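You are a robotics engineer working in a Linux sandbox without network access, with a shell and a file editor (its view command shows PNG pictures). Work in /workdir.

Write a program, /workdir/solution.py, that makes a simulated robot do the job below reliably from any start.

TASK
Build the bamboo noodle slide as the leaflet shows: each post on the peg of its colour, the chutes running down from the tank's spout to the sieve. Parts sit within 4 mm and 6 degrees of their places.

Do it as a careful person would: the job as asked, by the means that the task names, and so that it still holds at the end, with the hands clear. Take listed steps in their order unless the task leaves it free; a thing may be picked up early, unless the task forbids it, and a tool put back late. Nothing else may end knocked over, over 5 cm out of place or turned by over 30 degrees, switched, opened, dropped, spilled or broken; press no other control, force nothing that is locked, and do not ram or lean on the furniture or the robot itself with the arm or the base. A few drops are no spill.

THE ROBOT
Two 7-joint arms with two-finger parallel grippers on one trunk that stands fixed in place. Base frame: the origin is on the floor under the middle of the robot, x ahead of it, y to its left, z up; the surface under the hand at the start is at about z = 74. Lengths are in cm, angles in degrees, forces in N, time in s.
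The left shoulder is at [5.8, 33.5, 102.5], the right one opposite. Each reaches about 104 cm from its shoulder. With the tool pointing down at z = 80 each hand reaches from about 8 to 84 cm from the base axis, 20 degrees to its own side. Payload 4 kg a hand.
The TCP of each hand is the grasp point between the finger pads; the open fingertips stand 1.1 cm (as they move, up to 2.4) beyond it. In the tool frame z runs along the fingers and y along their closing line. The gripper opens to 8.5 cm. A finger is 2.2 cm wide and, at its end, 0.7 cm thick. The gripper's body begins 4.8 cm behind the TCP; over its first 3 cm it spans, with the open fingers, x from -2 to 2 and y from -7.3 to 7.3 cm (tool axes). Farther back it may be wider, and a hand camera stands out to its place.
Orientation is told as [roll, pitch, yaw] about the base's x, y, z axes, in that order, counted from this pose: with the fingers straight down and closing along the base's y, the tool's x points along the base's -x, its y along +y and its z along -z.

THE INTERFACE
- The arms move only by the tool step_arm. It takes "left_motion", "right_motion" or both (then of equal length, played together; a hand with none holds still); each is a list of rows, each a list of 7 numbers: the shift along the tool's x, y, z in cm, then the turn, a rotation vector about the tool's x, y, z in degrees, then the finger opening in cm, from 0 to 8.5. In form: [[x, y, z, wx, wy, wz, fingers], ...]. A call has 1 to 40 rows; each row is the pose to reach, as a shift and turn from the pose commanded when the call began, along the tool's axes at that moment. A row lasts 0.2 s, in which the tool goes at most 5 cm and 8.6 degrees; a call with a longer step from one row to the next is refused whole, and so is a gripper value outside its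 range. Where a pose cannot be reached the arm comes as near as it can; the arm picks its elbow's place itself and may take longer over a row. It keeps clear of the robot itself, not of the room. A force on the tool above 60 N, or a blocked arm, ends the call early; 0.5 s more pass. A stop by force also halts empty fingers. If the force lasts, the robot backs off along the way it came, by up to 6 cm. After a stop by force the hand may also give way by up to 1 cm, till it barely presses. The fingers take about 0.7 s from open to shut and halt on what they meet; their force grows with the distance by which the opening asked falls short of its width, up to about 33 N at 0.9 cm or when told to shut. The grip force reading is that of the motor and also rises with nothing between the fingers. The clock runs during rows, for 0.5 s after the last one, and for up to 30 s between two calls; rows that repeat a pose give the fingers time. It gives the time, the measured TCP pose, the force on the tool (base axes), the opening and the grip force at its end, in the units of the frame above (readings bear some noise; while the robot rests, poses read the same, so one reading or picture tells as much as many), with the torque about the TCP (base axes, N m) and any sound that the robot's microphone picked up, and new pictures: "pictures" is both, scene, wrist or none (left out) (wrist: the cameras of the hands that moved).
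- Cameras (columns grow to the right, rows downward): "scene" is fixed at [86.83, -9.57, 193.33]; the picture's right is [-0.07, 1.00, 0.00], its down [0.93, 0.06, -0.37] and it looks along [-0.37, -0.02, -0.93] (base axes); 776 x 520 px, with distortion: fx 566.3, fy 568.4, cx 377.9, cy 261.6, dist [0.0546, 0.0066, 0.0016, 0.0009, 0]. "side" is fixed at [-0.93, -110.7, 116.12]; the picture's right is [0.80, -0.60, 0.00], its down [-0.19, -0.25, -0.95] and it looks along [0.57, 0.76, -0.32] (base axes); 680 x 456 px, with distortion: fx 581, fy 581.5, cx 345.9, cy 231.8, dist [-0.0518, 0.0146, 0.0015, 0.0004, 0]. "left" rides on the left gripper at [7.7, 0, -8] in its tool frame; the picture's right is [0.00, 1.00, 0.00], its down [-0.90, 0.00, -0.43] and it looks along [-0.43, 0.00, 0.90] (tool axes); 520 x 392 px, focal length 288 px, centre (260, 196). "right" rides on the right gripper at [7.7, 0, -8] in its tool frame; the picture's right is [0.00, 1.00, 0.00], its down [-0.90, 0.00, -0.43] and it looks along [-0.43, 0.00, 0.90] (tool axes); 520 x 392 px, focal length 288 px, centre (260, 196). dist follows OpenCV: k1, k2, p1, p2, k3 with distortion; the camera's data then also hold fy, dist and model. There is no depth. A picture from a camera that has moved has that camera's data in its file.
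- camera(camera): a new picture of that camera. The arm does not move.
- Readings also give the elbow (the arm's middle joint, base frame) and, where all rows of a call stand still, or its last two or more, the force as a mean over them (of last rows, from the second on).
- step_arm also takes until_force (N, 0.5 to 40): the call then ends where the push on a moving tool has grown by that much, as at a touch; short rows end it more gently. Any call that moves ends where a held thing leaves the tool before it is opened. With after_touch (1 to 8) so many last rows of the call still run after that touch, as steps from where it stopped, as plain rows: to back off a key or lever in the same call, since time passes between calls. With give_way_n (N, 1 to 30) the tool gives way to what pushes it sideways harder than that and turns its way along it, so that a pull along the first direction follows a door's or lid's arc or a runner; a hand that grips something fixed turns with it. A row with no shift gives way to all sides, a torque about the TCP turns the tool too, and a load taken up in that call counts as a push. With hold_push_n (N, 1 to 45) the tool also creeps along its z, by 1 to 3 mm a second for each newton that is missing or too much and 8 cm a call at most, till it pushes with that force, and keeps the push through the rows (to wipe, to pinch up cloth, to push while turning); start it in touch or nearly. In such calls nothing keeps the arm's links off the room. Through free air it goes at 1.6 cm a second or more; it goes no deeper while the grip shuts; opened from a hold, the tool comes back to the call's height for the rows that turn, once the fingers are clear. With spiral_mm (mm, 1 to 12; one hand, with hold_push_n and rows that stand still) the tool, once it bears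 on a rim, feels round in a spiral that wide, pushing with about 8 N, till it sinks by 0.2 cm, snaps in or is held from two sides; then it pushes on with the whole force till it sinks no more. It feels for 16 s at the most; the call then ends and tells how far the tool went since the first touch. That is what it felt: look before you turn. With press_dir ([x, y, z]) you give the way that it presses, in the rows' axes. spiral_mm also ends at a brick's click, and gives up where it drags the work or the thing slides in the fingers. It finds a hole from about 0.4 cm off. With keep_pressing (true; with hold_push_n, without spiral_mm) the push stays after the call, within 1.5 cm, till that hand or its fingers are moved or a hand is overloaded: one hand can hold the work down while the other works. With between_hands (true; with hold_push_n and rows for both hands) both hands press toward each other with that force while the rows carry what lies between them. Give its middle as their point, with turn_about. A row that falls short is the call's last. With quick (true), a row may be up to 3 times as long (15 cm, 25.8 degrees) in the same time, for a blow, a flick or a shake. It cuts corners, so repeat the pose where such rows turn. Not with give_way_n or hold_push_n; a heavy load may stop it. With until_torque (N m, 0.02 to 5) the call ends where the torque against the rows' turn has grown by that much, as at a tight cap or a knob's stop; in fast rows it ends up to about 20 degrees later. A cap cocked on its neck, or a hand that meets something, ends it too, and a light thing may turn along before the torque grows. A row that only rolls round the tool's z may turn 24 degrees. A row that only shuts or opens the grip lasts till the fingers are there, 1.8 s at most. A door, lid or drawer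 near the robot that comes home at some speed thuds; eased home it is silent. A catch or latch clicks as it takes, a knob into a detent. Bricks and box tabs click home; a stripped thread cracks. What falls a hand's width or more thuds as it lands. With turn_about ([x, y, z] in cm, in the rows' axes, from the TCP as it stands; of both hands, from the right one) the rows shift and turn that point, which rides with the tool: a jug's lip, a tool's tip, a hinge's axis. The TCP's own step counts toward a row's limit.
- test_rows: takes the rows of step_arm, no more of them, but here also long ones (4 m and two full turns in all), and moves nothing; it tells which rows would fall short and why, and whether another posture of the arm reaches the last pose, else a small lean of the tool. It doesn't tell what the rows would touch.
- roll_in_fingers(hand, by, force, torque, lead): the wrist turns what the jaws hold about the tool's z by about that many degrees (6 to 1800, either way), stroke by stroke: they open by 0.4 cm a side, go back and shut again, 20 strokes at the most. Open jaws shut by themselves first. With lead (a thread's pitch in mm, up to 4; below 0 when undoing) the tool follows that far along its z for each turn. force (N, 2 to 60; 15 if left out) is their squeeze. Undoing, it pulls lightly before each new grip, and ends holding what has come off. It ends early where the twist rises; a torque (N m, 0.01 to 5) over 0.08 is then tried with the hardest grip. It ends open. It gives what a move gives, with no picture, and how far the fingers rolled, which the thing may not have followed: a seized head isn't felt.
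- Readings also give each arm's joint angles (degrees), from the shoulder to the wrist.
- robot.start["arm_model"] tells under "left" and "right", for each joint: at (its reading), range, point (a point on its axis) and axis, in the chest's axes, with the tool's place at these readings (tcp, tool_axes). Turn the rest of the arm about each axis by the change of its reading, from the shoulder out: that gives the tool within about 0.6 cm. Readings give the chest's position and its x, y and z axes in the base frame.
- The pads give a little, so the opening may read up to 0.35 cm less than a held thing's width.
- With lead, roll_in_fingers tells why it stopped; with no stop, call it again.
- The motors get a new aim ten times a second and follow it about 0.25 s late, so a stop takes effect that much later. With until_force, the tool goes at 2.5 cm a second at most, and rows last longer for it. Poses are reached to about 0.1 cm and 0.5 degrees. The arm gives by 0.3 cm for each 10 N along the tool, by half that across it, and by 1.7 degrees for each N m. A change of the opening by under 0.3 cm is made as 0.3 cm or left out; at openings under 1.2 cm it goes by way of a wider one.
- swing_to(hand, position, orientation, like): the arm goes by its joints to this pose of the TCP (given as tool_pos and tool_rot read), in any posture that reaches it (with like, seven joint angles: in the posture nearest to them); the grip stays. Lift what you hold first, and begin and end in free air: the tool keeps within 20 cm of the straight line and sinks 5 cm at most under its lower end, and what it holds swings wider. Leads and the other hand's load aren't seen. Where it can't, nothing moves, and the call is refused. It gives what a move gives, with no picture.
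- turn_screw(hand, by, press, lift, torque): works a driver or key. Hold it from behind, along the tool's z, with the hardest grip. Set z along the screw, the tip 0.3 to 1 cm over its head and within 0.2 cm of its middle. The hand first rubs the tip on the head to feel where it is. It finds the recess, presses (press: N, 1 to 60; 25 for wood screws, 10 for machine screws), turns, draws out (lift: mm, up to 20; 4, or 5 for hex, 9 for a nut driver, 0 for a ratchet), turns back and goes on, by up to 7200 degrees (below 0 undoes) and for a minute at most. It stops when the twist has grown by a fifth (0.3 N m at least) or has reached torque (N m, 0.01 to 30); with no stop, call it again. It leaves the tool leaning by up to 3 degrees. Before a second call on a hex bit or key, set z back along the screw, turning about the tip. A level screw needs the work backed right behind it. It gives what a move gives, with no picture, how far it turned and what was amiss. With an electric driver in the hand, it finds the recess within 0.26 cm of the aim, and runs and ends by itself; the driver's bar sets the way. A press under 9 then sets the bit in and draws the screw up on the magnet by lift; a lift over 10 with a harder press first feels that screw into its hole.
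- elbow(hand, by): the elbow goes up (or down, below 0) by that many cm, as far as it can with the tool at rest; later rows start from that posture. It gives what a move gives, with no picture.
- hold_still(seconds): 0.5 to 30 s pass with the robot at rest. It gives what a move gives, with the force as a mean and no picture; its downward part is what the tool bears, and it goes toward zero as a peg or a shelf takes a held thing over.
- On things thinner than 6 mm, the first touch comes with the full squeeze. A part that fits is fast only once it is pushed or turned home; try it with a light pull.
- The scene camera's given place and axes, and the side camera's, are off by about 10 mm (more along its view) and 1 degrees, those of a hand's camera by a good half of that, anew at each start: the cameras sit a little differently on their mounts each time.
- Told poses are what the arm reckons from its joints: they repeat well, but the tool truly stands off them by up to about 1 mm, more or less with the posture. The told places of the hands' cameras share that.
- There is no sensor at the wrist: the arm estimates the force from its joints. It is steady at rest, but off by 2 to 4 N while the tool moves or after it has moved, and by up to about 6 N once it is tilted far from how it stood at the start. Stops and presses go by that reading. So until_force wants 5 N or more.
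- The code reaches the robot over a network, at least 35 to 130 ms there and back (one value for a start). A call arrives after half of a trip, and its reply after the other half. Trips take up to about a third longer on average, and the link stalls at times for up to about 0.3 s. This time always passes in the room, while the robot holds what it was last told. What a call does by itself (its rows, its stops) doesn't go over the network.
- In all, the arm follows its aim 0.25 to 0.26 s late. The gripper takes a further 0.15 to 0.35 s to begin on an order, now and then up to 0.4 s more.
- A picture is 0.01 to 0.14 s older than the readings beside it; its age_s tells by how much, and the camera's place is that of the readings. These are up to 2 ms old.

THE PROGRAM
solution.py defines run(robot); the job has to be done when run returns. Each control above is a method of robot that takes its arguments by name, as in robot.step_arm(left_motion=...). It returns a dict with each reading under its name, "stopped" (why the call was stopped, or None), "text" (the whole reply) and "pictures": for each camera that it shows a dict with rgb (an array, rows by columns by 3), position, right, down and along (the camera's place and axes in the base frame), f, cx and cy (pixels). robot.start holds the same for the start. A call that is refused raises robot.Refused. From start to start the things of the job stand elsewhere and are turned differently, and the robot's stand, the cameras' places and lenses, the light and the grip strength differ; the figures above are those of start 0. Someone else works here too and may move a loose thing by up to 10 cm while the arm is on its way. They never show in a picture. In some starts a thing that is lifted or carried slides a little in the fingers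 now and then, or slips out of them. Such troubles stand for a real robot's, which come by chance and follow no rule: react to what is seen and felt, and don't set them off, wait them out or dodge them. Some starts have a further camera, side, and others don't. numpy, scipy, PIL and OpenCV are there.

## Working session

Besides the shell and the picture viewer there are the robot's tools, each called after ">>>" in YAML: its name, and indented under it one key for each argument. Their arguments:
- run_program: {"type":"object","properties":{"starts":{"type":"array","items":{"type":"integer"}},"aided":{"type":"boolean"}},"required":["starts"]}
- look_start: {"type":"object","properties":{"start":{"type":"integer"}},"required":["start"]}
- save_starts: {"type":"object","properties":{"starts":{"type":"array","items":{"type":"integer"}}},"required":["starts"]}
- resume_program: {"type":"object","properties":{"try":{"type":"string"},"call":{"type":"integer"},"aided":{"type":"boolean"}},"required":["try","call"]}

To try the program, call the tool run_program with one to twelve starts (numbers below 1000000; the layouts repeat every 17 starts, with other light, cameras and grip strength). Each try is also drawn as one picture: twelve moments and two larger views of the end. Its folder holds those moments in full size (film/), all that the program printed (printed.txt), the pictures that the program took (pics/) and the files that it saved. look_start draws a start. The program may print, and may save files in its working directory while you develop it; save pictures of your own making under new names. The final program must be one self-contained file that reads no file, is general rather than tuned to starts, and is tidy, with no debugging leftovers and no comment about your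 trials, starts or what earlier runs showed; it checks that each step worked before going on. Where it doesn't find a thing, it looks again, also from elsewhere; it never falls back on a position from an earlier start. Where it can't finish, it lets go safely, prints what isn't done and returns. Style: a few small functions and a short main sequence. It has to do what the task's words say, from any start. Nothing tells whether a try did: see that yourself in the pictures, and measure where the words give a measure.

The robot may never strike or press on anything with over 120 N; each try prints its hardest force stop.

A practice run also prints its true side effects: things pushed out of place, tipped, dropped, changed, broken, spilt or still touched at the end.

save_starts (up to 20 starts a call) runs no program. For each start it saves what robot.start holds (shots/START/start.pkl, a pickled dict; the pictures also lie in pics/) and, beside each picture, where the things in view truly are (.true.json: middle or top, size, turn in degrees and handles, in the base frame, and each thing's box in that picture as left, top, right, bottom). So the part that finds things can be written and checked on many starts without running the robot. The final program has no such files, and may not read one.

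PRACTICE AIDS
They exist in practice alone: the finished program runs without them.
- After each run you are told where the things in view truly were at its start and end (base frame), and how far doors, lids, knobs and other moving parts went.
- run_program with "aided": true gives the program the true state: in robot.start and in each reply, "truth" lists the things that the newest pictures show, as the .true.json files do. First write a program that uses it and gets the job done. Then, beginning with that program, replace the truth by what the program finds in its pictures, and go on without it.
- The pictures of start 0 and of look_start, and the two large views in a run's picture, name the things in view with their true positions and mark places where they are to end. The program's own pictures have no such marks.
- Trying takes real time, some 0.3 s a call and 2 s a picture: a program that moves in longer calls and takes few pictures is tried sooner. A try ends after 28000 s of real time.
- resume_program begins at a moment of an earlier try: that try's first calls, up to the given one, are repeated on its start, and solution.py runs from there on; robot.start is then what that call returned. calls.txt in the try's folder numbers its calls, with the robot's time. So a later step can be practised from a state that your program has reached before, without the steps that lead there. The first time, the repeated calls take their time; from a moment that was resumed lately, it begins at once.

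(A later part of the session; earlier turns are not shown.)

View /workdir/v/a.png

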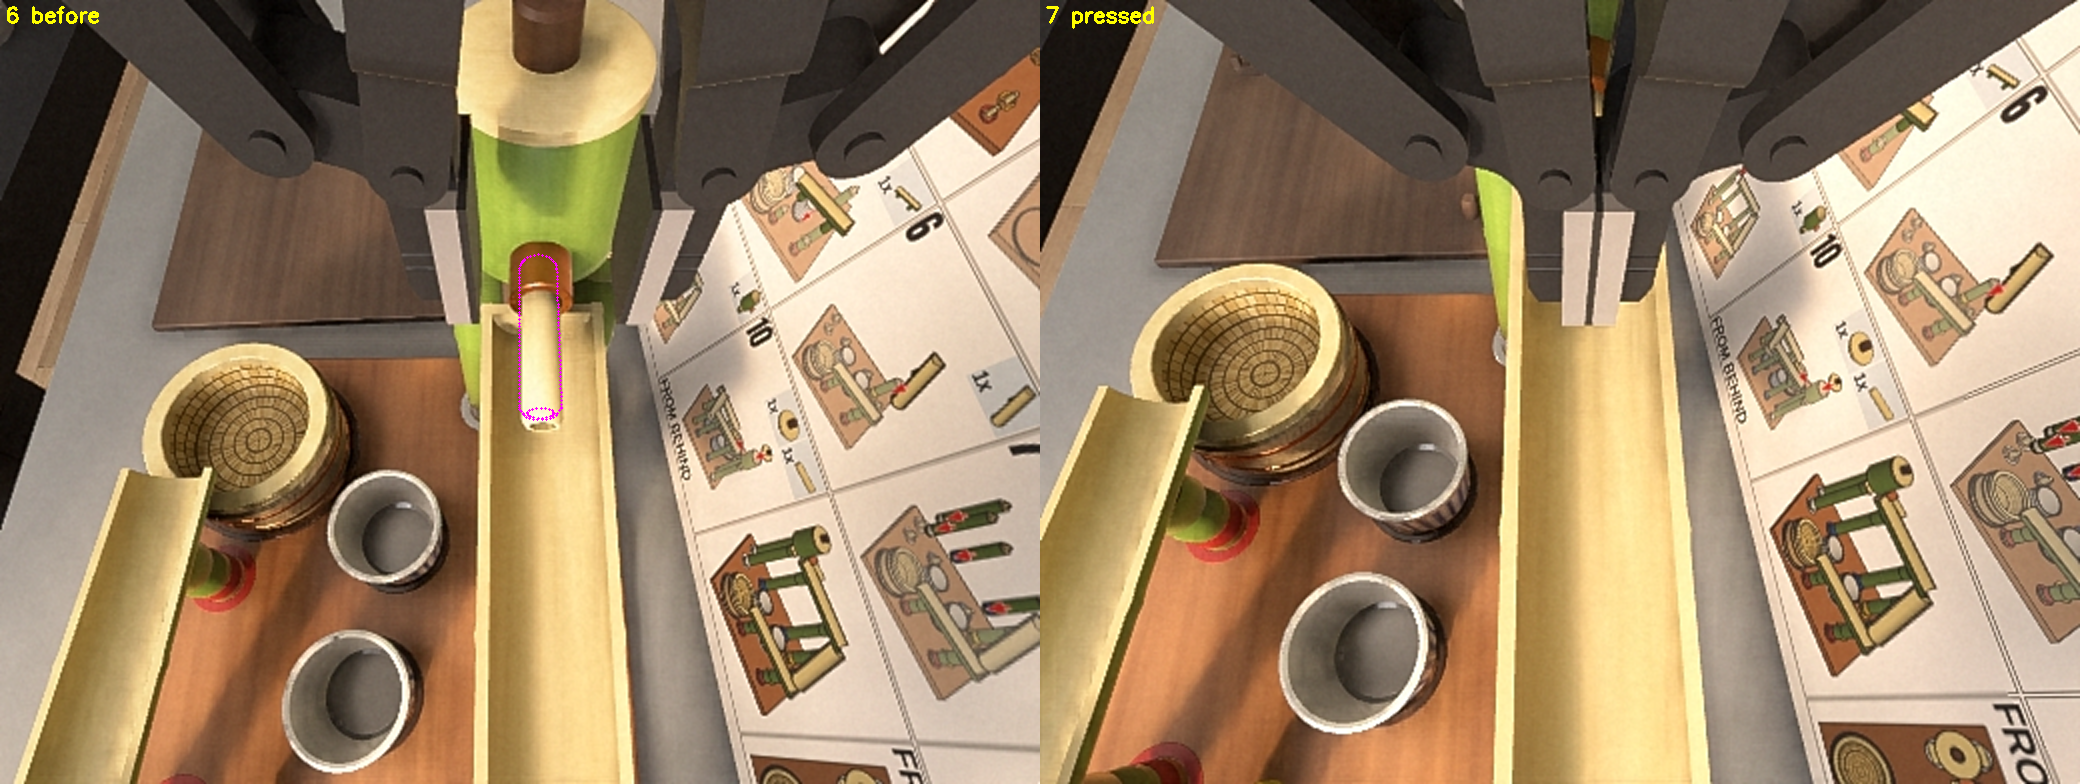

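```bash
cd /workdir && cat src/b_parts.py && cat dev/t50.py && cat runs/052*/printed.txt | tail -40
```

```text
# ---------------------------------------------------------------- the kit

TABLE_TOP, BASE_TOP, TRAY_TOP = 74.0, 1.6, 0.8
FINGERS_DOWN = turn(y=180)
SPINS = [turn(z=a) for a in range(0, 360, 15)]
PEGS = {RED: [(9.08, -9.08), (-1.92, -9.08)], YELLOW: [(10.5, 6.43), (10.5, -4.57)],
        BLUE: [(-5.02, 8.24), (5.98, 8.24)], WHITE: [(-12.23, 10.84), (-12.23, 5.64)]}
POST_HEIGHTS = {RED: 4.0, YELLOW: 7.8, BLUE: 11.6, WHITE: 15.0}
CUP_RINGS, TUB_RING = [(-3.82, 0.63), (3.98, -0.37)], (-9.23, -7.57)
SPOUT_HEIGHT = 3.42

Grip = namedtuple("Grip", "T width opening cost firm")


def fingertips(width):
    """How far the fingertips stand beyond the TCP at an opening."""
    return 1.1 + 5.75 * (np.sqrt(1 - ((width / 2 - 0.57) / 5.75) ** 2) - 0.765)


def grips(contact, width, bites, tilts=(0, 15, 30, 45, 60), flips=(0,), gap=0.9, cost=0.0, firm=True):
    """Tool poses that close along the y of a contact frame, from above it or tilted about that y.

    A bite is how far the fingertips reach past the contact. Grips that aren't firm serve only to set a part down.
    """
    return [Grip(contact @ turn(y=tilt) @ turn(z=flip) @ FINGERS_DOWN @ shift(z=bite - fingertips(width)), width,
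                 min(width + 2 * gap * share, 8.5), cost + rank + (tilt / 25) ** 2 + 3 * (1 - share), firm)
            for (rank, bite), tilt, flip, share
            in itertools.product(enumerate(bites), sorted({*tilts, *-np.array(tilts)}), flips, (1, 0.5))]


RAKE, SHUT = (Grip(FINGERS_DOWN @ shift(z=-fingertips(width)), width, width, 0, False) for width in (3.2, 0))
PINCH = Grip(FINGERS_DOWN @ shift(z=-fingertips(1.2)), 0.6, 1.5, 0, False)


def make_base():
    solids = [Box(shift(z=BASE_TOP / 2), (31.45, 26.25, BASE_TOP), BOARD)]
    for paint, places in PEGS.items():
        for place in places:
            T = shift(*place, BASE_TOP + 0.01)
            solids.append(Lathe(T, [(1.8, 0, paint), (1.25, 0)]))
            solids.append(Lathe(T, [(0.6, 0, PALE), (0.6, 1.55, PALE), (0.44, 1.8, PALE + FACE), (0, 1.8)]))
    for place, r in [(CUP_RINGS[0], 2.5), (CUP_RINGS[1], 2.5), (TUB_RING, 4.99)]:
        profile = [(r + 0.34, 0, BROWN), (r + 0.34, 0.27, BROWN), (r, 0.27, BROWN), (r, 0)]
        solids.append(Lathe(shift(*place, BASE_TOP), profile))
    return Shape("base", solids, step=0.5)


def make_post(name, band):
    h = POST_HEIGHTS[band]
    profile = [(0, 1.9, BLACK), (0.68, 1.9, BLACK), (0.68, 0, GREEN), (1.19, 0, GREEN), (1.19, 0.5, band),
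               (1.24, 0.5, band), (1.24, 1.7, band), (1.19, 1.7, GREEN), (1.19, h, PALE), (0.6, h, PALE + FACE),
               (0.6, h + 0.76, PALE + FACE), (0.45, h + 1, PALE), (0, h + 1)]
    high = grips(shift(z=max(h - 1.8, 2.6)), 2.38, (1.7, 0.8))
    low = [grip for z in 1.9 + (h - 2) * spaced(h - 2, 3) for grip in
           grips(shift(z=z), 2.38, (0.3,), (30, 45, 60), cost=3)]
    lying = [grip for z in h * spaced(h, 1.4) for grip in
             grips(shift(z=z) @ turn(y=90), 2.38, (0.7, 0.3), (0, 25), (0, 180), cost=abs(z / h - 0.5) * 6, firm=False)]
    cornered = [grip for z in h * spaced(h, 2.8) for grip in
                grips(shift(z=z) @ turn(y=90), 2.3, (0.05,), (0,), (0, 180), gap=0.4,
                      cost=9 + abs(z / h - 0.5) * 12, firm=False)]
    return Shape(name, [Lathe(SAME, profile)], [(0, 0), (0, 90)], SPINS, high + low + lying + cornered)


def make_chute():
    axis = frame([(1, 0, 0), (0, 1, 0), (-0.07, 0, 1)], (0, 0, 4.27))  # sheared: it slopes, but its ends are plumb
    pipe = [(0, -9.5, PALE), (2.1, -9.5, GREEN), (2.1, 9.5, PALE), (1.74, 9.5, PALE + FACE),
            (1.74, -9.1, PALE + FACE), (0, -9.1)]
    solids = [Lathe(axis @ turn(y=90), pipe, half=True), Box(axis @ shift(x=-9.3), (0.4, 3.48, 0.01), PALE)]
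    solids += [Box(axis @ shift(y=y), (19, 0.36, 0.01), PALE) for y in (-1.92, 1.92)]
    for x, h in ((-5.5, 2.8), (5.5, 2.05)):
        profile = [(0, 1.3, BLACK), (0.68, 1.3, BLACK), (0.68, 0, GREEN), (1.23, 0, GREEN), (1.23, h, GREEN), (0, h)]
        solids.append(Lathe(shift(x), profile))
    across = [grip for flip in (0, 180) for x, cost in ((-1.6, 0), (-4, 1.5), (4, 3))
              for grip in grips(turn(z=flip) @ shift(x, 0, 4.1), 4.16, (1.5,), (0, 15, 30, 45), gap=0.8, cost=cost)]
    end = grips(shift(-9.3, 0, 4.92) @ turn(z=90), 0.4, (0.8,), (0, 35, 42), (0, 180), cost=3, firm=False)
    legs = [grip for (x, z), roll in itertools.product(((-5.5, 0.8), (5.5, 0.1)), (79, -79, 130, -130)) for grip in
            grips(shift(x, 0, z) @ turn(x=roll) @ turn(z=90), 2.46, (0.6,), (0,), (0, 180), cost=3, firm=False)]
    return Shape("chute", solids, [(0, 0), (79, 0), (-79, 0), (180, 0)], grips=across + end + legs,
                 lookalikes=[turn(z=180), *(shift(x) for x in (-4.5, -2, 2, 4.5))])


def make_tank():
    body = [(0, 1.8, GREEN), (2.87, 1.8, GREEN), (2.87, 8, PALE), (2.44, 8, PALE + FACE), (2.44, 2.6, PALE + FACE),
            (0, 2.6)]
    boss = [(0.98, 2.6, COPPER), (0.98, 4.5, COPPER), (0.64, 4.5, BLACK), (0.64, 2.9, BLACK), (0, 2.9)]
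    solids = [Lathe(SAME, body), Lathe(shift(z=SPOUT_HEIGHT) @ turn(y=90), boss),
              Box(shift(z=1.62), (2.4, 7.6, 0.36), PALE)]
    solids += [Lathe(shift(y=y), [(0, 0, GREEN), (1.26, 0, GREEN), (1.26, 1.5)]) for y in (-2.6, 2.6)]
    round_about = [grip for spin in SPINS for grip in grips(spin @ shift(z=6.3), 5.78, (1.3, 0.3), (0, 20, 35, 50))]
    toppled = [grip for spin in SPINS for tilt, z in ((85, 5.3), (135, 3.2)) for grip in
               grips(spin @ shift(z=z) @ turn(y=tilt), 5.78, (0.8,), (0,), (0, 180), firm=False)]
    return Shape("tank", solids, [(0, 0), (0, -83), (78, 0), (-78, 0), (180, 0)], grips=round_about + toppled,
                 lookalikes=[turn(z=a) for a in (30, -30, 60, -60, 90, 180)])


def make_lid():
    profile = [(0, 0, PALE), (2.3, 0, PALE), (2.3, 0.6, PALE), (2.9, 0.6, PALE), (2.9, 1.1, PALE), (0.89, 1.1, BROWN),
               (0.89, 2.58, BROWN), (0, 2.58)]
    knob = grips(shift(z=2.1), 1.78, (0.65, 0.3), (0, 15, 30))
    disc = grips(shift(z=0.85), 5.8, (0.4, 0.1), (0, 15, 30, 45), cost=4)
    toppled = [grip for tilt in (90, 160) for grip in
               grips(shift(z=0.85) @ turn(y=tilt), 5.8, (0.4, 0), (0,), (0, 180), firm=False)]
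    return Shape("lid", [Lathe(SAME, profile)], [(0, 0), (0, 38), (0, 145), (0, 180)], SPINS, knob + disc + toppled)


def make_spout():
    profile = [(0, -1, BLACK), (0.38, -1, BLACK), (0.38, -2.6, PALE), (0.48, -2.6, PALE), (0.6, -2.42, PALE),
               (0.6, 2.42, PALE), (0.48, 2.6, PALE), (0.38, 2.6, BLACK), (0.38, 1, BLACK), (0, 1)]
    spins = [spin @ end for spin in SPINS[::2] for end in (SAME, turn(y=180))]
    near_end = [grip for tilt, bites in ((0, (0.38, 0.25)), (15, (0.12,)))
                for grip in grips(shift(z=1.2) @ turn(y=90), 1.2, bites, (tilt,))]
    lengthwise = [grip for aside, cost in ((0, 3), (-0.85, 6), (0.85, 6)) for grip in
                  grips(shift(y=aside) @ turn(y=90) @ turn(z=90), 5.2, (0.25, -0.1), (0, 15), cost=cost, firm=False)]
    return Shape("spout", [Lathe(SAME, profile)], [(0, 90)], spins, near_end + lengthwise,
                 lookalikes=[shift(z=z) for z in (-2, 2)])


def make_cup():
    profile = [(0, 0, WHITE), (2.26, 0, CHINA), (2.82, 4.55, WHITE), (2.49, 4.55, CHINA), (1.98, 0.5, CHINA), (0, 0.5)]
    outside = grips(shift(z=3.6), 5.56, (1.2, 0.3))
    wall = grips(shift(0, 2.6, 4.1) @ turn(x=-7), 0.35, (1.2,), (0, 15), (0, 180), gap=0.6, cost=4)
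    toppled = [grip for tilt in (83, 132) for grip in
               grips(shift(z=2.2) @ turn(y=tilt), 5.3, (0.6,), (0,), (0, 180), firm=False)]
    return Shape("cup", [Lathe(SAME, profile)], [(0, 0), (0, 83), (0, 180)], SPINS, outside + wall + toppled)


def make_tub():
    profile = [(0, 0, WOOD), (4.66, 0, WOOD + FACE), (5.01, 4.1, WOOD), (4.38, 4.1, WOOD + FACE), (4.1, 0.7, WOOD),
               (0, 0.7)]
    wall = grips(shift(0, 4.55, 3.1) @ turn(x=-4.7), 0.93, (1.4,), (0, 15, 30), (0, 180))
    return Shape("tub", [Lathe(SAME, profile)], [(0, 0), (180, 0)], SPINS, wall)


def make_sieve():
    profile = [(0, 0, WOOD), (3.1, 0, WOOD), (4.1, 2.38, PALE), (4.78, 2.38, PALE), (4.78, 3.13, PALE),
               (3.84, 3.13, WOOD), (2.8, 0.4, WOOD), (0, 0.4)]
    flange = grips(shift(0, 4.28, 2.8), 1.05, (0.17,), (0, 15), (0, 180), gap=0.7)
    return Shape("sieve", [Lathe(SAME, profile)], [(0, 0), (180, 0)], SPINS, flange)


def make_tray(name, size, studs=()):
    solids = [Box(shift(z=TRAY_TOP / 2), (*size, TRAY_TOP), BROWN)]
    solids += [Box(shift(x, y, TRAY_TOP + h / 2), (long, wide, h), BROWN) for x, y, long, wide, h in studs]
    return Shape(name, solids, step=0.5)


def make_gripper(width):
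    """The fingers and palm as their own camera sees them, a little enlarged."""
    def link(a, b, thick, wide):
        a, b = np.array(a), np.array(b)
        return shift(0, *(a + b) / 2) @ turn(x=-heading((b - a)[::-1])), (wide, thick, norm(b - a) + thick * 0.6)

    y, tip = width / 2, fingertips(width)
    bend = np.arccos((y - 0.57) / 5.75) - np.radians(56.8)
    finger = [(shift(0, y + 0.7, tip - 1.8), (2.6, 1.6, 4.0)), (shift(0, y + 1.55, tip - 4.8), (3.3, 3.2, 2.4)),
              link((1.32, -7.75), (y + 0.75, tip - 4.45), 1.6, 4.2),
              link((y + 2.4, tip - 5.1), (3.06 + 3.17 * np.cos(bend), -8.35 + 3.17 * np.sin(bend)), 1.7, 3.1)]
    boxes = [Box(side @ T, size, BLACK) for T, size in finger for side in (SAME, turn(z=180))]
    return Shape("gripper", boxes + [Box(shift(z=-7.7), (4.3, 7.8, 6.2), BLACK)], step=4)


BASE, CHUTE, TANK, LID, SPOUT = make_base(), make_chute(), make_tank(), make_lid(), make_spout()
CUP, TUB, SIEVE = make_cup(), make_tub(), make_sieve()
POSTS = {band: make_post(f"{name} post", band)
         for name, band in (("white", WHITE), ("blue", BLUE), ("yellow", YELLOW), ("red", RED))}
STUDS = [(x, y, 0.8, 0.8, 1.1) for x in (5, 11.8) for y in (-9.3, -3.1, 3.1, 9.3)]
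TRAYS = [make_tray("post tray", (30, 25), STUDS + [(-11.9, y, 2.5, 0.5, 0.8) for y in (5.3, 8.9)]),
         make_tray("chute tray", (30, 26))]
BED = shift(z=4.27) @ turn(y=4) @ shift(z=-1.14)  # the middle of a spout that lies halfway down a chute
IN_SIEVE = [shift(z=1) @ turn(z=yaw) @ turn(y=90) for yaw in range(0, 180, 15)]  # how the spout may lie there
PAGE = turn(y=30)
LEAFLET = Shape("leaflet", [Box(PAGE @ shift(0.1, 0, 15.6), (0.2, 42, 30), WHITE)], step=0.7)

# A step puts a shape at a pose on the base. It goes in along a way for a depth; its anchors are the points of
# earlier steps' parts that carry it, and it follows them by a share of their offset.
Step = namedtuple("Step", "shape T depth anchors way share", defaults=((), -UP, 1))


def leaflet_steps():
    """The steps in the leaflet's order."""
    def add(*fields):
        steps.append(Step(*fields))
        return len(steps) - 1

    def stand(band):
        return [(add(POSTS[band], shift(*peg, BASE_TOP), 1.8), (0, 0, POST_HEIGHTS[band] + 0.8)) for peg in PEGS[band]]

    def bridge(shape, band, tops, yaw):
        T = shift(*np.mean(PEGS[band], axis=0), BASE_TOP + POST_HEIGHTS[band]) @ turn(z=yaw)
        return add(shape, T, 1.0, tops)

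    steps = []
    tub = add(TUB, shift(*TUB_RING, BASE_TOP), 0.3)
    for ring in CUP_RINGS:
        add(CUP, shift(*ring, BASE_TOP), 0.3)
    add(SIEVE, steps[tub].T @ shift(z=1.78), 2.4, [(tub, (0, 0, 4.1))], -UP, 0.5)
    red, yellow = stand(RED), stand(YELLOW)
    bridge(CHUTE, RED, red, 180)
    bridge(CHUTE, YELLOW, yellow, -90)
    blue, white = stand(BLUE), stand(WHITE)
    bridge(CHUTE, BLUE, blue, 0)
    tank = bridge(TANK, WHITE, white, 0)
    add(LID, steps[tank].T @ shift(z=7.4), 0.6, [(tank, (0, 0, 8))])
    add(SPOUT, steps[tank].T @ shift(5.6, 0, SPOUT_HEIGHT) @ turn(y=90), 1.5,
        [(tank, (x, 0, SPOUT_HEIGHT)) for x in (3, 4.5)], (-1, 0, 0))
    return steps


STEPS = leaflet_steps()
import re,glob,sys,numpy as np,collections
D=collections.defaultdict(list)
for p in sys.argv[1:]:
  for f in sorted(glob.glob(f'runs/{p}*/log.txt')):
    for l in open(f):
        m=re.search(r'placed #\d+ (\d+) ([\d.]+) \[([^]]*)\] \[([^]]*)\]',l)
        if m:
            o=np.array(m[4].split(),float); r=np.array(m[3].split(),float)[3:]
            D[int(m[1])].append((round(float(np.linalg.norm(o)),2),round(float(np.linalg.norm(r)),1),float(m[2]),f.split('/')[1]))
for k in sorted(D):
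    v=D[k]; a=np.array([x[:3] for x in v])
    print(k,len(v),'median',np.median(a[:,0]),'top',[(x[0],x[3][-2:]) for x in sorted(v)[-6:]],'rot',np.sort(a[:,1])[-3:],'match',np.sort(a[:,2])[:3])
The slide is built.
```

```bash
cd /workdir && cat src/h_task.py; diff /tmp/src_049/h_task.py src/h_task.py
```

```text
# ---------------------------------------------------------------- handling

TOUCH, PRESS = 6, 12
SLIPS = [shift(z=down) @ turn(y=swivel) for down in (0, 1.2) for swivel in (0, -18, 18)]
HOPS = [(0, 0), (0, 0), *[(0.19, yaw) for yaw in (90, 270, 30, 210, 150, 330)]]


def reach(bench, plan):
    """Brings the open fingers to a thing after a last look at it; tells why they stopped early, if they did."""
    hand, thing = plan.hand, plan.thing
    make_way(bench, hand)
    travel(bench, hand, plan.pick @ shift(z=-BACK), plan.grip.opening)
    view, others = hand.look(), bench.things(thing)
    guesses = [thing.T @ other @ inv(thing.T) for other in (SAME, *thing.shape.lookalikes)]
    change, match = track([thing], [view], others, (0.2, 0.2, 0.05, 1, 1, 1.5), (0.7, 0.7, 0.2, 4, 4, 6), guesses)
    seen = settled(as_coloured(thing.after(change), [view], others), others)
    snap("measure", view, [seen], others, round(match, 2), gap(thing.T, seen.T))  # DEV
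    grasp, thing.T = seen.T @ inv(thing.T) @ plan.pick, seen.T
    shifted = norm(grasp[:3, 3] - plan.pick[:3, 3]) > 0.8 or norm(turn_of(inv(grasp) @ plan.pick)) > 7
    if match < (THERE if shifted else GONE):
        bench.lose(thing)
    recheck(bench, [view], bench.loose)
    if bench.lost or shifted:
        raise Trouble("things have moved")
    hand.grip = plan.grip
    return hand.play(np.array([grasp @ shift(z=z) for z in np.linspace(-BACK, 0, 10)]), until_force=8)


def pick(bench, plan):
    """Takes hold of a thing, draws it out of where it is and lifts it."""
    hand, thing, stop = plan.hand, plan.thing, reach(bench, plan)
    if not stop:
        hand.set_fingers(max(plan.grip.width - 1.2, 0))
    note("grasp", stop, hand.read("gripper_width"), plan.grip.width, hand.read("grip_force"), gap(hand.pose, plan.pick))  # DEV
    if stop or not hand.holds:
        let_go(hand)
        bench.lose(thing)
        raise Trouble(f"the fingers missed the {thing.shape.name}")
    bench.remove(thing)
    hand.load = Thing(thing.shape, inv(hand.pose) @ thing.T)
    stuck = bench.on_base(thing) and hand.go(shift(*2 * bench.exit_of(thing)) @ hand.pose, 0.6)
    if stuck or hand.go(shift(z=LIFT) @ hand.pose, 1.5):
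        raise Trouble(f"the {thing.shape.name} did not lift")


def push(bench, plan):
    """Shifts a lying thing a little way with the fingertips; where it ends has to be seen."""
    hand = plan.hand
    reach(bench, plan)
    note("roll", hand.reading["stopped"], gap(hand.pose, plan.pick), hand.read("contact_force"))  # DEV
    hand.set_fingers(plan.grip.width)
    hand.go(plan.place @ inv(plan.pick) @ hand.pose, 0.3, until_force=PRESS)
    note("rolled", hand.reading["stopped"], gap(hand.pose, plan.place), hand.read("contact_force"), hand.read("gripper_width"))  # DEV
    hand.set_fingers(plan.grip.opening)
    hand.go(shift(z=LIFT) @ hand.pose, 0.6)
    bench.lose(plan.thing)


def let_go(hand):
    """Opens the fingers a little and draws them back."""
    hand.set_fingers(hand.grip.opening)
    hand.load = None
    hand.go(hand.pose @ shift(z=-BACK), 1.2)


def measure_load(bench, hand, view):
    """Corrects how the load lies in the fingers, in which it may have slid or swivelled."""
    guesses = [hand.pose @ slip @ inv(hand.pose) for slip in SLIPS]
    roll = 2 if hand.load.shape is CHUTE else 0.4
    change, match = track([hand.carried], [view], bench.things(), (0.1, 0.15, 0.08, roll, 1.2, 0.6),
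                          (0.6, 0.15, 0.6, 2.5, 8, 2), guesses, hand.pose)
    thing = hand.carried.after(change)
    snap("load", view, [thing], bench.things(), round(match, 2), gap(SAME, inv(hand.pose) @ thing.T @ inv(hand.load.T)), hand.read("gripper_width"))  # DEV
    if match < GONE or not hand.holds:
        raise Trouble(f"the {thing.shape.name} is not in the fingers as it should be")
    hand.load.T = inv(hand.pose) @ thing.T


def measure_site(bench, step, view):
    """Corrects the base with all that is built on it, and then each part that is to carry the step's part."""
    site, load = [bench.base, *bench.built.values()], view.hand.carried
    axes = shift(*bench.goal(step)[:3, 3])
    change, match = track(site, [view], bench.things(*site) + [load], FLAT * 0.2, FLAT * 1.2, axes=axes)
    snap("site", view, [Thing(t.shape, change @ t.T) for t in site], bench.things(*site) + [load], round(match, 2), gap(axes, change @ axes))  # DEV
    if match < (GONE + THERE) / 2:
        bench.lost.append(bench.base)
        raise Trouble("the base is not where it was")
    bench.move_base(change)
    for thing in [bench.built[k] for k in dict(step.anchors)]:
        others = bench.things(thing) + [load]
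        fitted, match = refit(thing, [view], others, FLAT * (0.1, 0.1, 1, 1, 1, 2), thing.T)
        snap("support", view, [fitted], others, round(match, 2), gap(thing.T, fitted.T))  # DEV
        if match > THERE:
            thing.T = fitted.T
        elif match < GONE and shows([view], thing, others):
            bench.lose(thing)
            raise Trouble(f"the {thing.shape.name} is not where it was")


def handiest(bench, hand, poses, grip, per_degree):
    """Of tool poses, the one that suits the arm best with the gripper clear of things; turning there has its cost."""
    turning = np.array([norm((course_of(hand.side, T) - hand.course)[3:]) for T in poses])
    room = Room(bench.things() + bench.lost, margin=0.06)
    return room.cheapest(hand.side, poses, strain(hand.side, poses) + per_degree * turning, grip)[1]


def placement(bench, hand, goal, per_degree=0.003):
    """A tool pose that has the load at a goal."""
    pose = handiest(bench, hand, goal @ hand.load.shape.spins @ inv(hand.load.T), hand.grip, per_degree)
    if pose is None:
        raise Trouble(f"the {hand.load.shape.name} cannot be placed in this grip")
    return pose


def peek(bench, hand, step, above):
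    """A pose at or beside the one given that shows both the load's foot and the parts that are to carry it."""
    def open_to(T, points, blockers):
        eye, ahead = moved(T, CAMERA), moved(inv(T), points) - CAMERA
        inside = np.abs(np.degrees(np.arctan2(-ahead[:, 0], ahead[:, 2])) - CAMERA_SLANT) < 32
        return np.mean(inside & (cast(blockers, eye, unit(points - eye))[0] > norm(points - eye, axis=1)))

    def worth(T):
        load, gripper = Thing(hand.load.shape, T @ hand.load.T), Thing(gripper_of(hand.grip.width), T)
        shown = open_to(T, load.T[:3, 3] + square, bench.built.values()) / 2
        shown += sum(open_to(T, mark + square, [load, gripper]) / len(marks) for mark in marks)
        return shown - 0.02 * norm(T[:3, 3] - above[:3, 3])

    square = np.array([(x, y, 0.3) for x in (-1.2, 1.2) for y in (-1.2, 1.2)])
    marks = [moved(bench.built[k].T, point) for k, point in step.anchors]
    room, boxes = bench.room(), gripper_boxes(hand.grip.width, hand.grip.width)
    poses = [shift(*turn(z=yaw)[:3, 0] * far) @ above for far in (2.5, 4.5, 6.5, 8) for yaw in range(0, 360, 30)]
    poses = [T for T in poses if slack(hand.side, T) > 6 and min(room.gaps(hand.side, T, boxes, hand.load)) > 1.3]
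    return max([above, *poses], key=worth)


def lower_home(hand, place, depth):
    """Lowers the load till it bears, and presses if it catches; tells whether it is home and can be let go."""
    def short():
        return hand.pose[2, 3] - place[2, 3]

    hand.go(shift(z=-0.5) @ place, 0.4, until_force=TOUCH)
    note("touch", bool(hand.reading["stopped"]), round(short(), 2), hand.read("contact_force"), gap(place, hand.pose))  # DEV
    if 0.15 < short() < depth - 0.25:
        hand.play([hand.pose] * 4, hold_push_n=PRESS, press_dir=(-UP @ hand.pose[:3, :3]).tolist())
        note("press", round(short(), 2), hand.read("contact_force"), gap(place, hand.pose))  # DEV
    return -0.45 < short() < np.clip(depth - 0.3, 0.3, 0.7) and hand.holds


def on_both_posts(bench, hand, step):
    """Whether both legs of the held chute are home; if one has caught, the chute may settle between loose fingers."""
    legs, shut = [moved(inv(step.T) @ STEPS[k].T, point) for k, point in step.anchors], hand.opening
    for openings in ((), (hand.grip.width + 0.4, shut)):
        for opening in openings:
            hand.set_fingers(opening)
        measure_load(bench, hand, hand.look())
        note("legs", (moved(hand.carried.T, legs) - moved(bench.goal(step), legs)).ravel())  # DEV
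        if (moved(hand.carried.T, legs) - moved(bench.goal(step), legs))[:, 2].max() < 0.45:
            return True
    return False


def length_in_boss(view, spout, way):
    """How much of the spout's leading end the boss hides; copper is a much stronger colour than cane."""
    axis = spout.T[:3, 2] * np.sign(spout.T[:3, 2] @ way)
    spots = view.project(spout.centre + 0.55 * UP + np.arange(2.4, 0.3, -0.05)[:, None] * axis)[0]
    rgb = cv2.remap(view.rgb, spots[None].astype("f4"), None, cv2.INTER_LINEAR)[0]
    strength = 1 - rgb.min(1) / (rgb.max(1) + 1)
    return 0.2 + 0.05 * np.sum(strength > np.median(strength[-8:]) + 0.2)


def slide_home(hand, place, way, depth):
    """Slides the spout in; it starts a little high, as the boss rises when the tank gives way before it.

    The hand then eases back till the tank stands upright, so that it doesn't spring back when let go.
    """
    for beyond, rise in ((0.1, 0.1), (0.6, 0), (0.9, -0.1)):
        hand.go(shift(*beyond * way + rise * UP) @ place, 0.3, until_force=TOUCH)
        view = hand.look()
        inside = length_in_boss(view, hand.carried, way)
        snap("slide", view, [hand.carried], [], beyond, round(inside, 2), hand.read("contact_force"), gap(place, hand.pose))  # DEV
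        if inside > depth - 0.37:
            return not hand.go(shift(*min(inside - depth + 0.05, 0.1) * way) @ place, 0.3) and hand.holds
        if inside < 0.35:
            break
    return False


def press_home(bench, hand, spout, way):
    """Pushes the spout to the bottom of the boss with shut fingers, which rise a little as its free end has to."""
    clear, stroke = hand.pose, 1.3 * (way + 0.45 * UP)
    snap("before", hand.look(), [spout], [], "tank", truth_near(bench.built[15]))  # DEV
    ends = [spout.T @ turn(y=-90) @ turn(x=roll) @ shift(3.45, 0, -0.45) @ turn(z=flip) @ SHUT.T
            for roll in range(-60, 61, 15) for flip in (0, 180)]
    start = handiest(bench, hand, shift(*-stroke) @ np.array(ends), SHUT, per_degree=0.1)
    if start is not None:
        travel(bench, hand, start @ shift(z=-2.5), SHUT.opening)
        if not hand.go(start, 0.6, until_force=TOUCH):
            hand.go(shift(*stroke) @ start, 0.2, until_force=TOUCH)
            snap("pressed", hand.look(), [spout], [], bool(hand.reading["stopped"]), hand.read("contact_force"), gap(shift(*stroke) @ start, hand.pose), "tank", truth_near(bench.built[15]))  # DEV
            hand.go(start, 0.2)
        travel(bench, hand, clear, hand.grip.opening)


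def insert(bench, hand, step, hop):
    """Measures the load and its place and tries once to bring it home, off the aim by a hop (length and heading)."""
    way = bench.way(step)
    hover = shift(*-way * (step.depth + 1.2))
    travel(bench, hand, peek(bench, hand, step, shift(z=1.2) @ hover @ placement(bench, hand, bench.goal(step))))
    view = hand.look()
    measure_load(bench, hand, view)
    measure_site(bench, step, view)
    aside = hop[0] * turn(*way * hop[1])[:3, :3] @ hand.pose[:3, 1]
    place = shift(*aside) @ placement(bench, hand, bench.goal(step), per_degree=1)
    travel(bench, hand, hover @ place)
    home = slide_home(hand, place, way, step.depth) if step.shape is SPOUT else lower_home(hand, place, step.depth)
    if home and (step.shape is not CHUTE or on_both_posts(bench, hand, step)):
        return True
    note("MISS", hop)  # DEV
    hand.go(hover @ place, 0.6)
    return False


def mount(bench, hand, index):
    """Puts the load in its place, lets go and checks that it sits there."""
    step, taken = STEPS[index], hand.load.T
    for hop in HOPS:
        if insert(bench, hand, step, hop):
            break
        slid = hand.load.T @ inv(taken)
        if hop is HOPS[-1] or norm(slid[:3, 3]) > 1 or norm(turn_of(slid)) > 12:
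            raise Trouble(f"the {step.shape.name} does not go home in this grip")
    bench.built[index] = Thing(step.shape, bench.goal(step))
    let_go(hand)
    if step.shape is SPOUT:
        press_home(bench, hand, bench.built[index], bench.way(step))
    confirm(bench, index, [hand.look()], aside=0.3)


def lower_and_let_go(bench, hand, place):
    """Lowers the load toward a pose of the tool till it, or a fingertip, touches, and notes how it comes to lie."""
    hand.go(shift(z=-0.8) @ place, 0.4, until_force=TOUCH)
    note("down", gap(place, hand.pose))  # DEV
    thing = hand.carried
    let_go(hand)
    bench.add(refit(thing, [hand.look()], bench.things(), (0.4, 0.4, 0.3, 4, 4, 3))[0])


def set_down(bench, hand, spot):
    """Carries the load to a free spot and leaves it there."""
    travel(bench, hand, shift(z=1.5) @ placement(bench, hand, shift(z=1) @ spot))
    with suppress(Trouble):
        measure_load(bench, hand, hand.look())
    if not hand.holds:
        raise Trouble(f"the {hand.load.shape.name} has slipped out")
    above = placement(bench, hand, shift(z=1) @ spot, per_degree=1)
    travel(bench, hand, above)
    lower_and_let_go(bench, hand, shift(z=-1) @ above)


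def put_away(bench, hand):
    """Sets the load down on the first free spot that its grip allows: upright, lying, or else as it hangs."""
    shape, room = hand.load.shape, bench.room()
    for rest in (*shape.rests, shape.grounded(hand.carried.T)):
        for spot in free_spots(shape, rest, room, bench.area, hand.carried.centre)[:300]:
            poses = shift(z=1) @ spot @ shape.spins @ inv(hand.load.T)
            if room.cheapest(hand.side, poses, strain(hand.side, poses), hand.grip, 12)[1] is not None:
                return set_down(bench, hand, spot)
    raise Trouble(f"there is no room to set the {shape.name} down")


# ---------------------------------------------------------------- the job

ATTEMPTS = 12


def plan_detour(bench, thing, rest, goal, room):
    """A move to a free spot from which the thing can go on to its goal, if it has one, or be raised further."""
    raised = [inv(rest) @ other for other in thing.shape.rests if other[2, 2] > rest[2, 2] + 0.1]
    best, best_spot = NO_PLAN, None
    spots = free_spots(thing.shape, rest, bench.room() if goal is None else room, bench.area, thing.centre)
    for count, spot in enumerate(spots[:600:5]):
        if count >= 40 and best.hand:
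            break
        plan = plan_move(bench.hands, thing, spot, room, bench.whims, False, best.cost)
        cost = plan.cost + norm(spot[:3, 3] - thing.centre) / 12
        if cost < best.cost and goal is not None:
            onward = [(goal, True)] + [(spot @ change, False) for change in raised]
            cost += min(plan_move(bench.hands, Thing(thing.shape, spot), T, room, bench.whims, firm,
                                  best.cost - cost).cost for T, firm in onward)
        if cost < best.cost:
            best, best_spot = plan._replace(cost=cost - 1), spot
    return best, best_spot


def plan_best(bench, things, goal):
    """The best move of one of the things: straight to the goal, if any, or to a spot if that is much easier."""
    rooms, best = {thing: bench.room(thing) for thing in things}, (np.inf, NO_PLAN, None)
    rooms = {thing: room for thing, room in rooms.items() if not room.covers(thing, bench.exit_of(thing))}
    for rest, extra in zip([None, *things[0].shape.rests], (0, 9, 30, 55, 80, 105)):
        for thing, room in rooms.items() if extra < best[0] else ():
            if rest is not None:
                plan, spot = plan_detour(bench, thing, rest, goal, room)
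                best = min(best, (plan.cost + extra, plan, spot), key=itemgetter(0))
            elif goal is not None:
                plan = plan_move(bench.hands, thing, goal, room, bench.whims)
                best = min(best, (plan.cost + 4 * max(bench.setbacks - 2, 0), plan, None), key=itemgetter(0))
    return best[1:]


def takeable(bench, thing, room):
    """Whether a hand could lift a thing out of a room; a part in its place takes a firm grip."""
    firm = any(sits_at(thing, bench.base.T @ step.T) for step in STEPS if step.shape is thing.shape)
    return (not room.covers(thing, bench.exit_of(thing))
            and plan_move(bench.hands, thing, thing.T, room, np.zeros, firm).hand is not None)


def plan_push(bench, thing, room, grip, poses, way):
    """The best move that shifts a thing along a way with the fingertips, from one of the poses."""
    plans = [NO_PLAN]
    for hand in bench.hands:
        costs = strain(hand.side, poses) + np.arange(len(poses)) / 4 + bench.whims(len(poses))
        costs += [room.crowding(hand.side, shift(*way) @ T, grip) for T in poses]
        cost, T = room.cheapest(hand.side, poses, costs, grip)
        plans += [] if T is None else [Plan(cost, hand, thing, grip, T, shift(*way) @ T)]
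    return min(plans, key=itemgetter(0))


def plan_roll(bench, post):
    """A move that rolls a lying post away from what it lies against; a fingertip comes down just behind its top."""
    bare, plans = Room([bench.base, *bench.fixtures]), [NO_PLAN]
    lying = post.shape in POSTS.values() and abs(post.T[2, 2]) < 0.3
    for ahead in np.outer((1, -1), unit(np.cross(UP, post.T[:3, 2]))) if lying else ():
        if takeable(bench, post.after(shift(*1.5 * ahead)), bare):
            behind = frame(np.c_[np.cross(ahead, UP), ahead, UP], post.centre) @ shift(0, -0.7, 0.75)
            poses = np.array([behind @ shift(x) @ turn(x=-10) @ turn(y=tilt) @ shift(y=RAKE.width / 2) @ turn(z=flip)
                              @ RAKE.T for x in (0, -1.5, 1.5) for tilt in (0, -25, 25) for flip in (0, 180)])
            plans.append(plan_push(bench, post, bench.room(post), RAKE, poses, 3 * ahead))
    return min(plans, key=itemgetter(0))


def plan_drag(bench, spout):
    """A move that draws the spout from the head of a chute to its middle; the fingertips only just reach round it."""
    for chute in bench.placed(CHUTE) if spout.shape is SPOUT else ():
        bed = chute.T @ BED
        x, y, z = moved(inv(bed), spout.centre)
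        if -9 < x < -1 and np.hypot(y, z) < 0.7 and not takeable(bench, spout, bench.room(spout)):
            poses = np.array([bed @ shift(x + down, y, 0.1) @ turn(z=flip) @ PINCH.T
                              for flip in (180, 0) for down in (1, 0, 2)])
            return plan_push(bench, spout, bench.room(spout, chute), PINCH, poses, bed[:3, :3] @ (1 - x, 0, 0.3))
    return NO_PLAN


def first_to_go(bench, thing, stuck=()):
    """The thing itself if it can be taken, else the first that has to make way for it; None if that is no help."""
    others = [other for other in (*bench.built.values(), *bench.loose) if other not in (thing, *stuck)]
    if takeable(bench, thing, bench.room(thing)):
        return thing
    if not takeable(bench, thing, bench.room(thing, *others)):
        return None
    for other in sorted(others, key=lambda other: (not bench.carries(other), -norm(other.centre - thing.centre))):
        rest = [each for each in others if each is not other]
        others = rest if takeable(bench, thing, bench.room(thing, *rest)) else others
    return first_to_go(bench, max(others, key=lambda other: other.centre[2]), (*stuck, thing))


def walled_in(bench, part):
    """The loose things that no hand could take any more once a part is built."""
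    room, around = Room(bench.things(*bench.loose) + [part]), cKDTree(np.vstack([part.skin, bench.base.skin]))
    return [thing for thing in bench.loose
            if around.query(thing.skin)[0].min() < 10 and not takeable(bench, thing, room)]


def next_move(bench, step):
    """What to move next for a step, a part or what is in its way, and the spot for it if not its place."""
    part, strays = Thing(step.shape, bench.goal(step)), list(filter(bench.on_base, bench.loose))
    things = [thing for thing in bench.loose if thing.shape is step.shape]
    if not things:
        raise Trouble(f"no {step.shape.name} is to be seen")
    plan, spot = plan_best(bench, [thing for thing in things if thing in strays] or things, part.T)
    for thing in dict.fromkeys([*strays, *(walled_in(bench, part) if plan.hand else things), part]):
        first, drag = thing if thing is plan.thing else first_to_go(bench, thing), plan_drag(bench, thing)
        if drag.hand:
            return drag, None
        if not first or first not in (part, plan.thing):
            aside = plan_best(bench, [first], None) if first else (plan_roll(bench, thing), None)
            if aside[0].hand:
                return aside
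    if not plan.hand:
        plan, spot = plan_best(bench, things, part.T)
    if plan.hand:
        return plan, spot
    for thing in things:
        bench.lose(thing)
    raise Trouble(f"the {step.shape.name} cannot be reached")


def empty_hands(bench):
    """Sets down what is still held after some trouble; a load that is gone counts as lost below the hand."""
    for hand in bench.hands:
        if hand.load and hand.holds:
            put_away(bench, hand)
        elif hand.load:
            bench.lose(Thing(hand.load.shape, shift(*hand.carried.centre[:2], TABLE_TOP) @ hand.load.shape.rests[0]))
            hand.load = None


def advance(bench):
    """Makes one move toward the first step of the leaflet that isn't done."""
    if not bench.surveyed:
        survey(bench, scatter=bench.setbacks)
    empty_hands(bench)
    look_for_missing(bench)
    checkpoint(bench, bench.to_do()[0] if bench.to_do() else 18)  # DEV
    for index in bench.to_do()[:1]:
        plan, spot = next_move(bench, STEPS[index])
        note("plan", index, plan.hand.side, round(plan.cost, 1), desc(plan.thing), course_of(plan.hand.side, plan.pick), course_of(plan.hand.side, plan.place), spot is not None)  # DEV
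        if plan.grip is RAKE or plan.grip is PINCH:
            return push(bench, plan)
        pick(bench, plan)
        if spot is None:
            mount(bench, plan.hand, index)
        else:
            set_down(bench, plan.hand, spot)


def inspect(bench):
    """Looks at the finished slide from all round; a part that sits right vouches for those that carry it."""
    views, site = overview(bench), [bench.base, *bench.built.values()]
    bench.move_base(fit(site, views, bench.things(*site), FLAT * 0.3)[0])
    for index, thing in list(bench.built.items()):
        if not bench.carries(thing):
            confirm(bench, index, views)


def build(bench, refused):
    """Works through the leaflet, and tries each step again when something goes wrong."""
    attempts = Counter()
    while bench.to_do():
        index = bench.to_do()[0]
        if attempts[index] == ATTEMPTS:
            raise Trouble(f"the {STEPS[index].shape.name} could not be put in its place")
        try:
            advance(bench)
            bench.setbacks = 0
            if not bench.to_do():
                inspect(bench)
        except (Trouble, refused) as trouble:
            note("TROUBLE", index, trouble)  # DEV
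            print(f"Trying again: {trouble}.")
            bench.setbacks += 1
        attempts[index] += 1


def unload(bench, hand):
    """Sets down what a hand holds right below it."""
    if hand.load:
        lower_and_let_go(bench, hand, shift(z=-bench.room().height(hand.carried.skin)) @ hand.pose)


def withdraw(bench, refused):
    """Sets down whatever is held and takes both hands away."""
    for action in (empty_hands, *(partial(last, hand=hand) for last in (unload, park) for hand in bench.hands)):
        try:
            action(bench)
        except (Trouble, refused) as trouble:
            print(f"While withdrawing: {trouble}.")


def run(robot):
    bench = Bench(robot)
    try:
        build(bench, robot.Refused)
    except (Trouble, robot.Refused) as trouble:
        print(f"Stopped: {trouble}.")
    withdraw(bench, robot.Refused)
    left = ", ".join(STEPS[index].shape.name for index in bench.to_do())
    print(f"Not in place: {left}." if left else "The slide is built.")
102,104c102,103
< def placement(bench, hand, goal, per_degree=0.003):
<     """A tool pose that has the load at a goal and the gripper clear of things; turning there has its cost."""
<     poses = goal @ hand.load.shape.spins @ inv(hand.load.T)
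---
> def handiest(bench, hand, poses, grip, per_degree):
>     """Of tool poses, the one that suits the arm best with the gripper clear of things; turning there has its cost."""
107c106,111
<     pose = room.cheapest(hand.side, poses, strain(hand.side, poses) + per_degree * turning, hand.grip)[1]
---
>     return room.cheapest(hand.side, poses, strain(hand.side, poses) + per_degree * turning, grip)[1]
> 
> 
> def placement(bench, hand, goal, per_degree=0.003):
>     """A tool pose that has the load at a goal."""
>     pose = handiest(bench, hand, goal @ hand.load.shape.spins @ inv(hand.load.T), hand.grip, per_degree)
139,140c143,144
<     stop = hand.go(shift(z=-0.5) @ place, 0.4, until_force=TOUCH)
<     note("touch", bool(stop), round(short(), 2), hand.read("contact_force"), gap(place, hand.pose))  # DEV
---
>     hand.go(shift(z=-0.5) @ place, 0.4, until_force=TOUCH)
>     note("touch", bool(hand.reading["stopped"]), round(short(), 2), hand.read("contact_force"), gap(place, hand.pose))  # DEV
172c176
<     After a longer push the hand eases back till the tank stands upright, so that it doesn't spring back when let go.
---
>     The hand then eases back till the tank stands upright, so that it doesn't spring back when let go.
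174c178
<     for beyond, rise, short in ((0.1, 0.1, 0.22), (0.6, 0, 0.27), (0.9, -0.1, 0.37)):
---
>     for beyond, rise in ((0.1, 0.1), (0.6, 0), (0.9, -0.1)):
179,181c183,184
<         if inside > depth - short:
<             eased = min(inside - depth + 0.05, 0.1) if beyond > 0.1 else beyond
<             return not hand.go(shift(*eased * way) @ place, 0.3) and hand.holds
---
>         if inside > depth - 0.37:
>             return not hand.go(shift(*min(inside - depth + 0.05, 0.1) * way) @ place, 0.3) and hand.holds
186a190,205
> def press_home(bench, hand, spout, way):
>     """Pushes the spout to the bottom of the boss with shut fingers, which rise a little as its free end has to."""
>     clear, stroke = hand.pose, 1.3 * (way + 0.45 * UP)
>     snap("before", hand.look(), [spout], [], "tank", truth_near(bench.built[15]))  # DEV
>     ends = [spout.T @ turn(y=-90) @ turn(x=roll) @ shift(3.45, 0, -0.45) @ turn(z=flip) @ SHUT.T
>             for roll in range(-60, 61, 15) for flip in (0, 180)]
>     start = handiest(bench, hand, shift(*-stroke) @ np.array(ends), SHUT, per_degree=0.1)
>     if start is not None:
>         travel(bench, hand, start @ shift(z=-2.5), SHUT.opening)
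>         if not hand.go(start, 0.6, until_force=TOUCH):
>             hand.go(shift(*stroke) @ start, 0.2, until_force=TOUCH)
>             snap("pressed", hand.look(), [spout], [], bool(hand.reading["stopped"]), hand.read("contact_force"), gap(shift(*stroke) @ start, hand.pose), "tank", truth_near(bench.built[15]))  # DEV
>             hand.go(start, 0.2)
>         travel(bench, hand, clear, hand.grip.opening)
> 
> 
216a236,237
>     if step.shape is SPOUT:
>         press_home(bench, hand, bench.built[index], bench.way(step))
```

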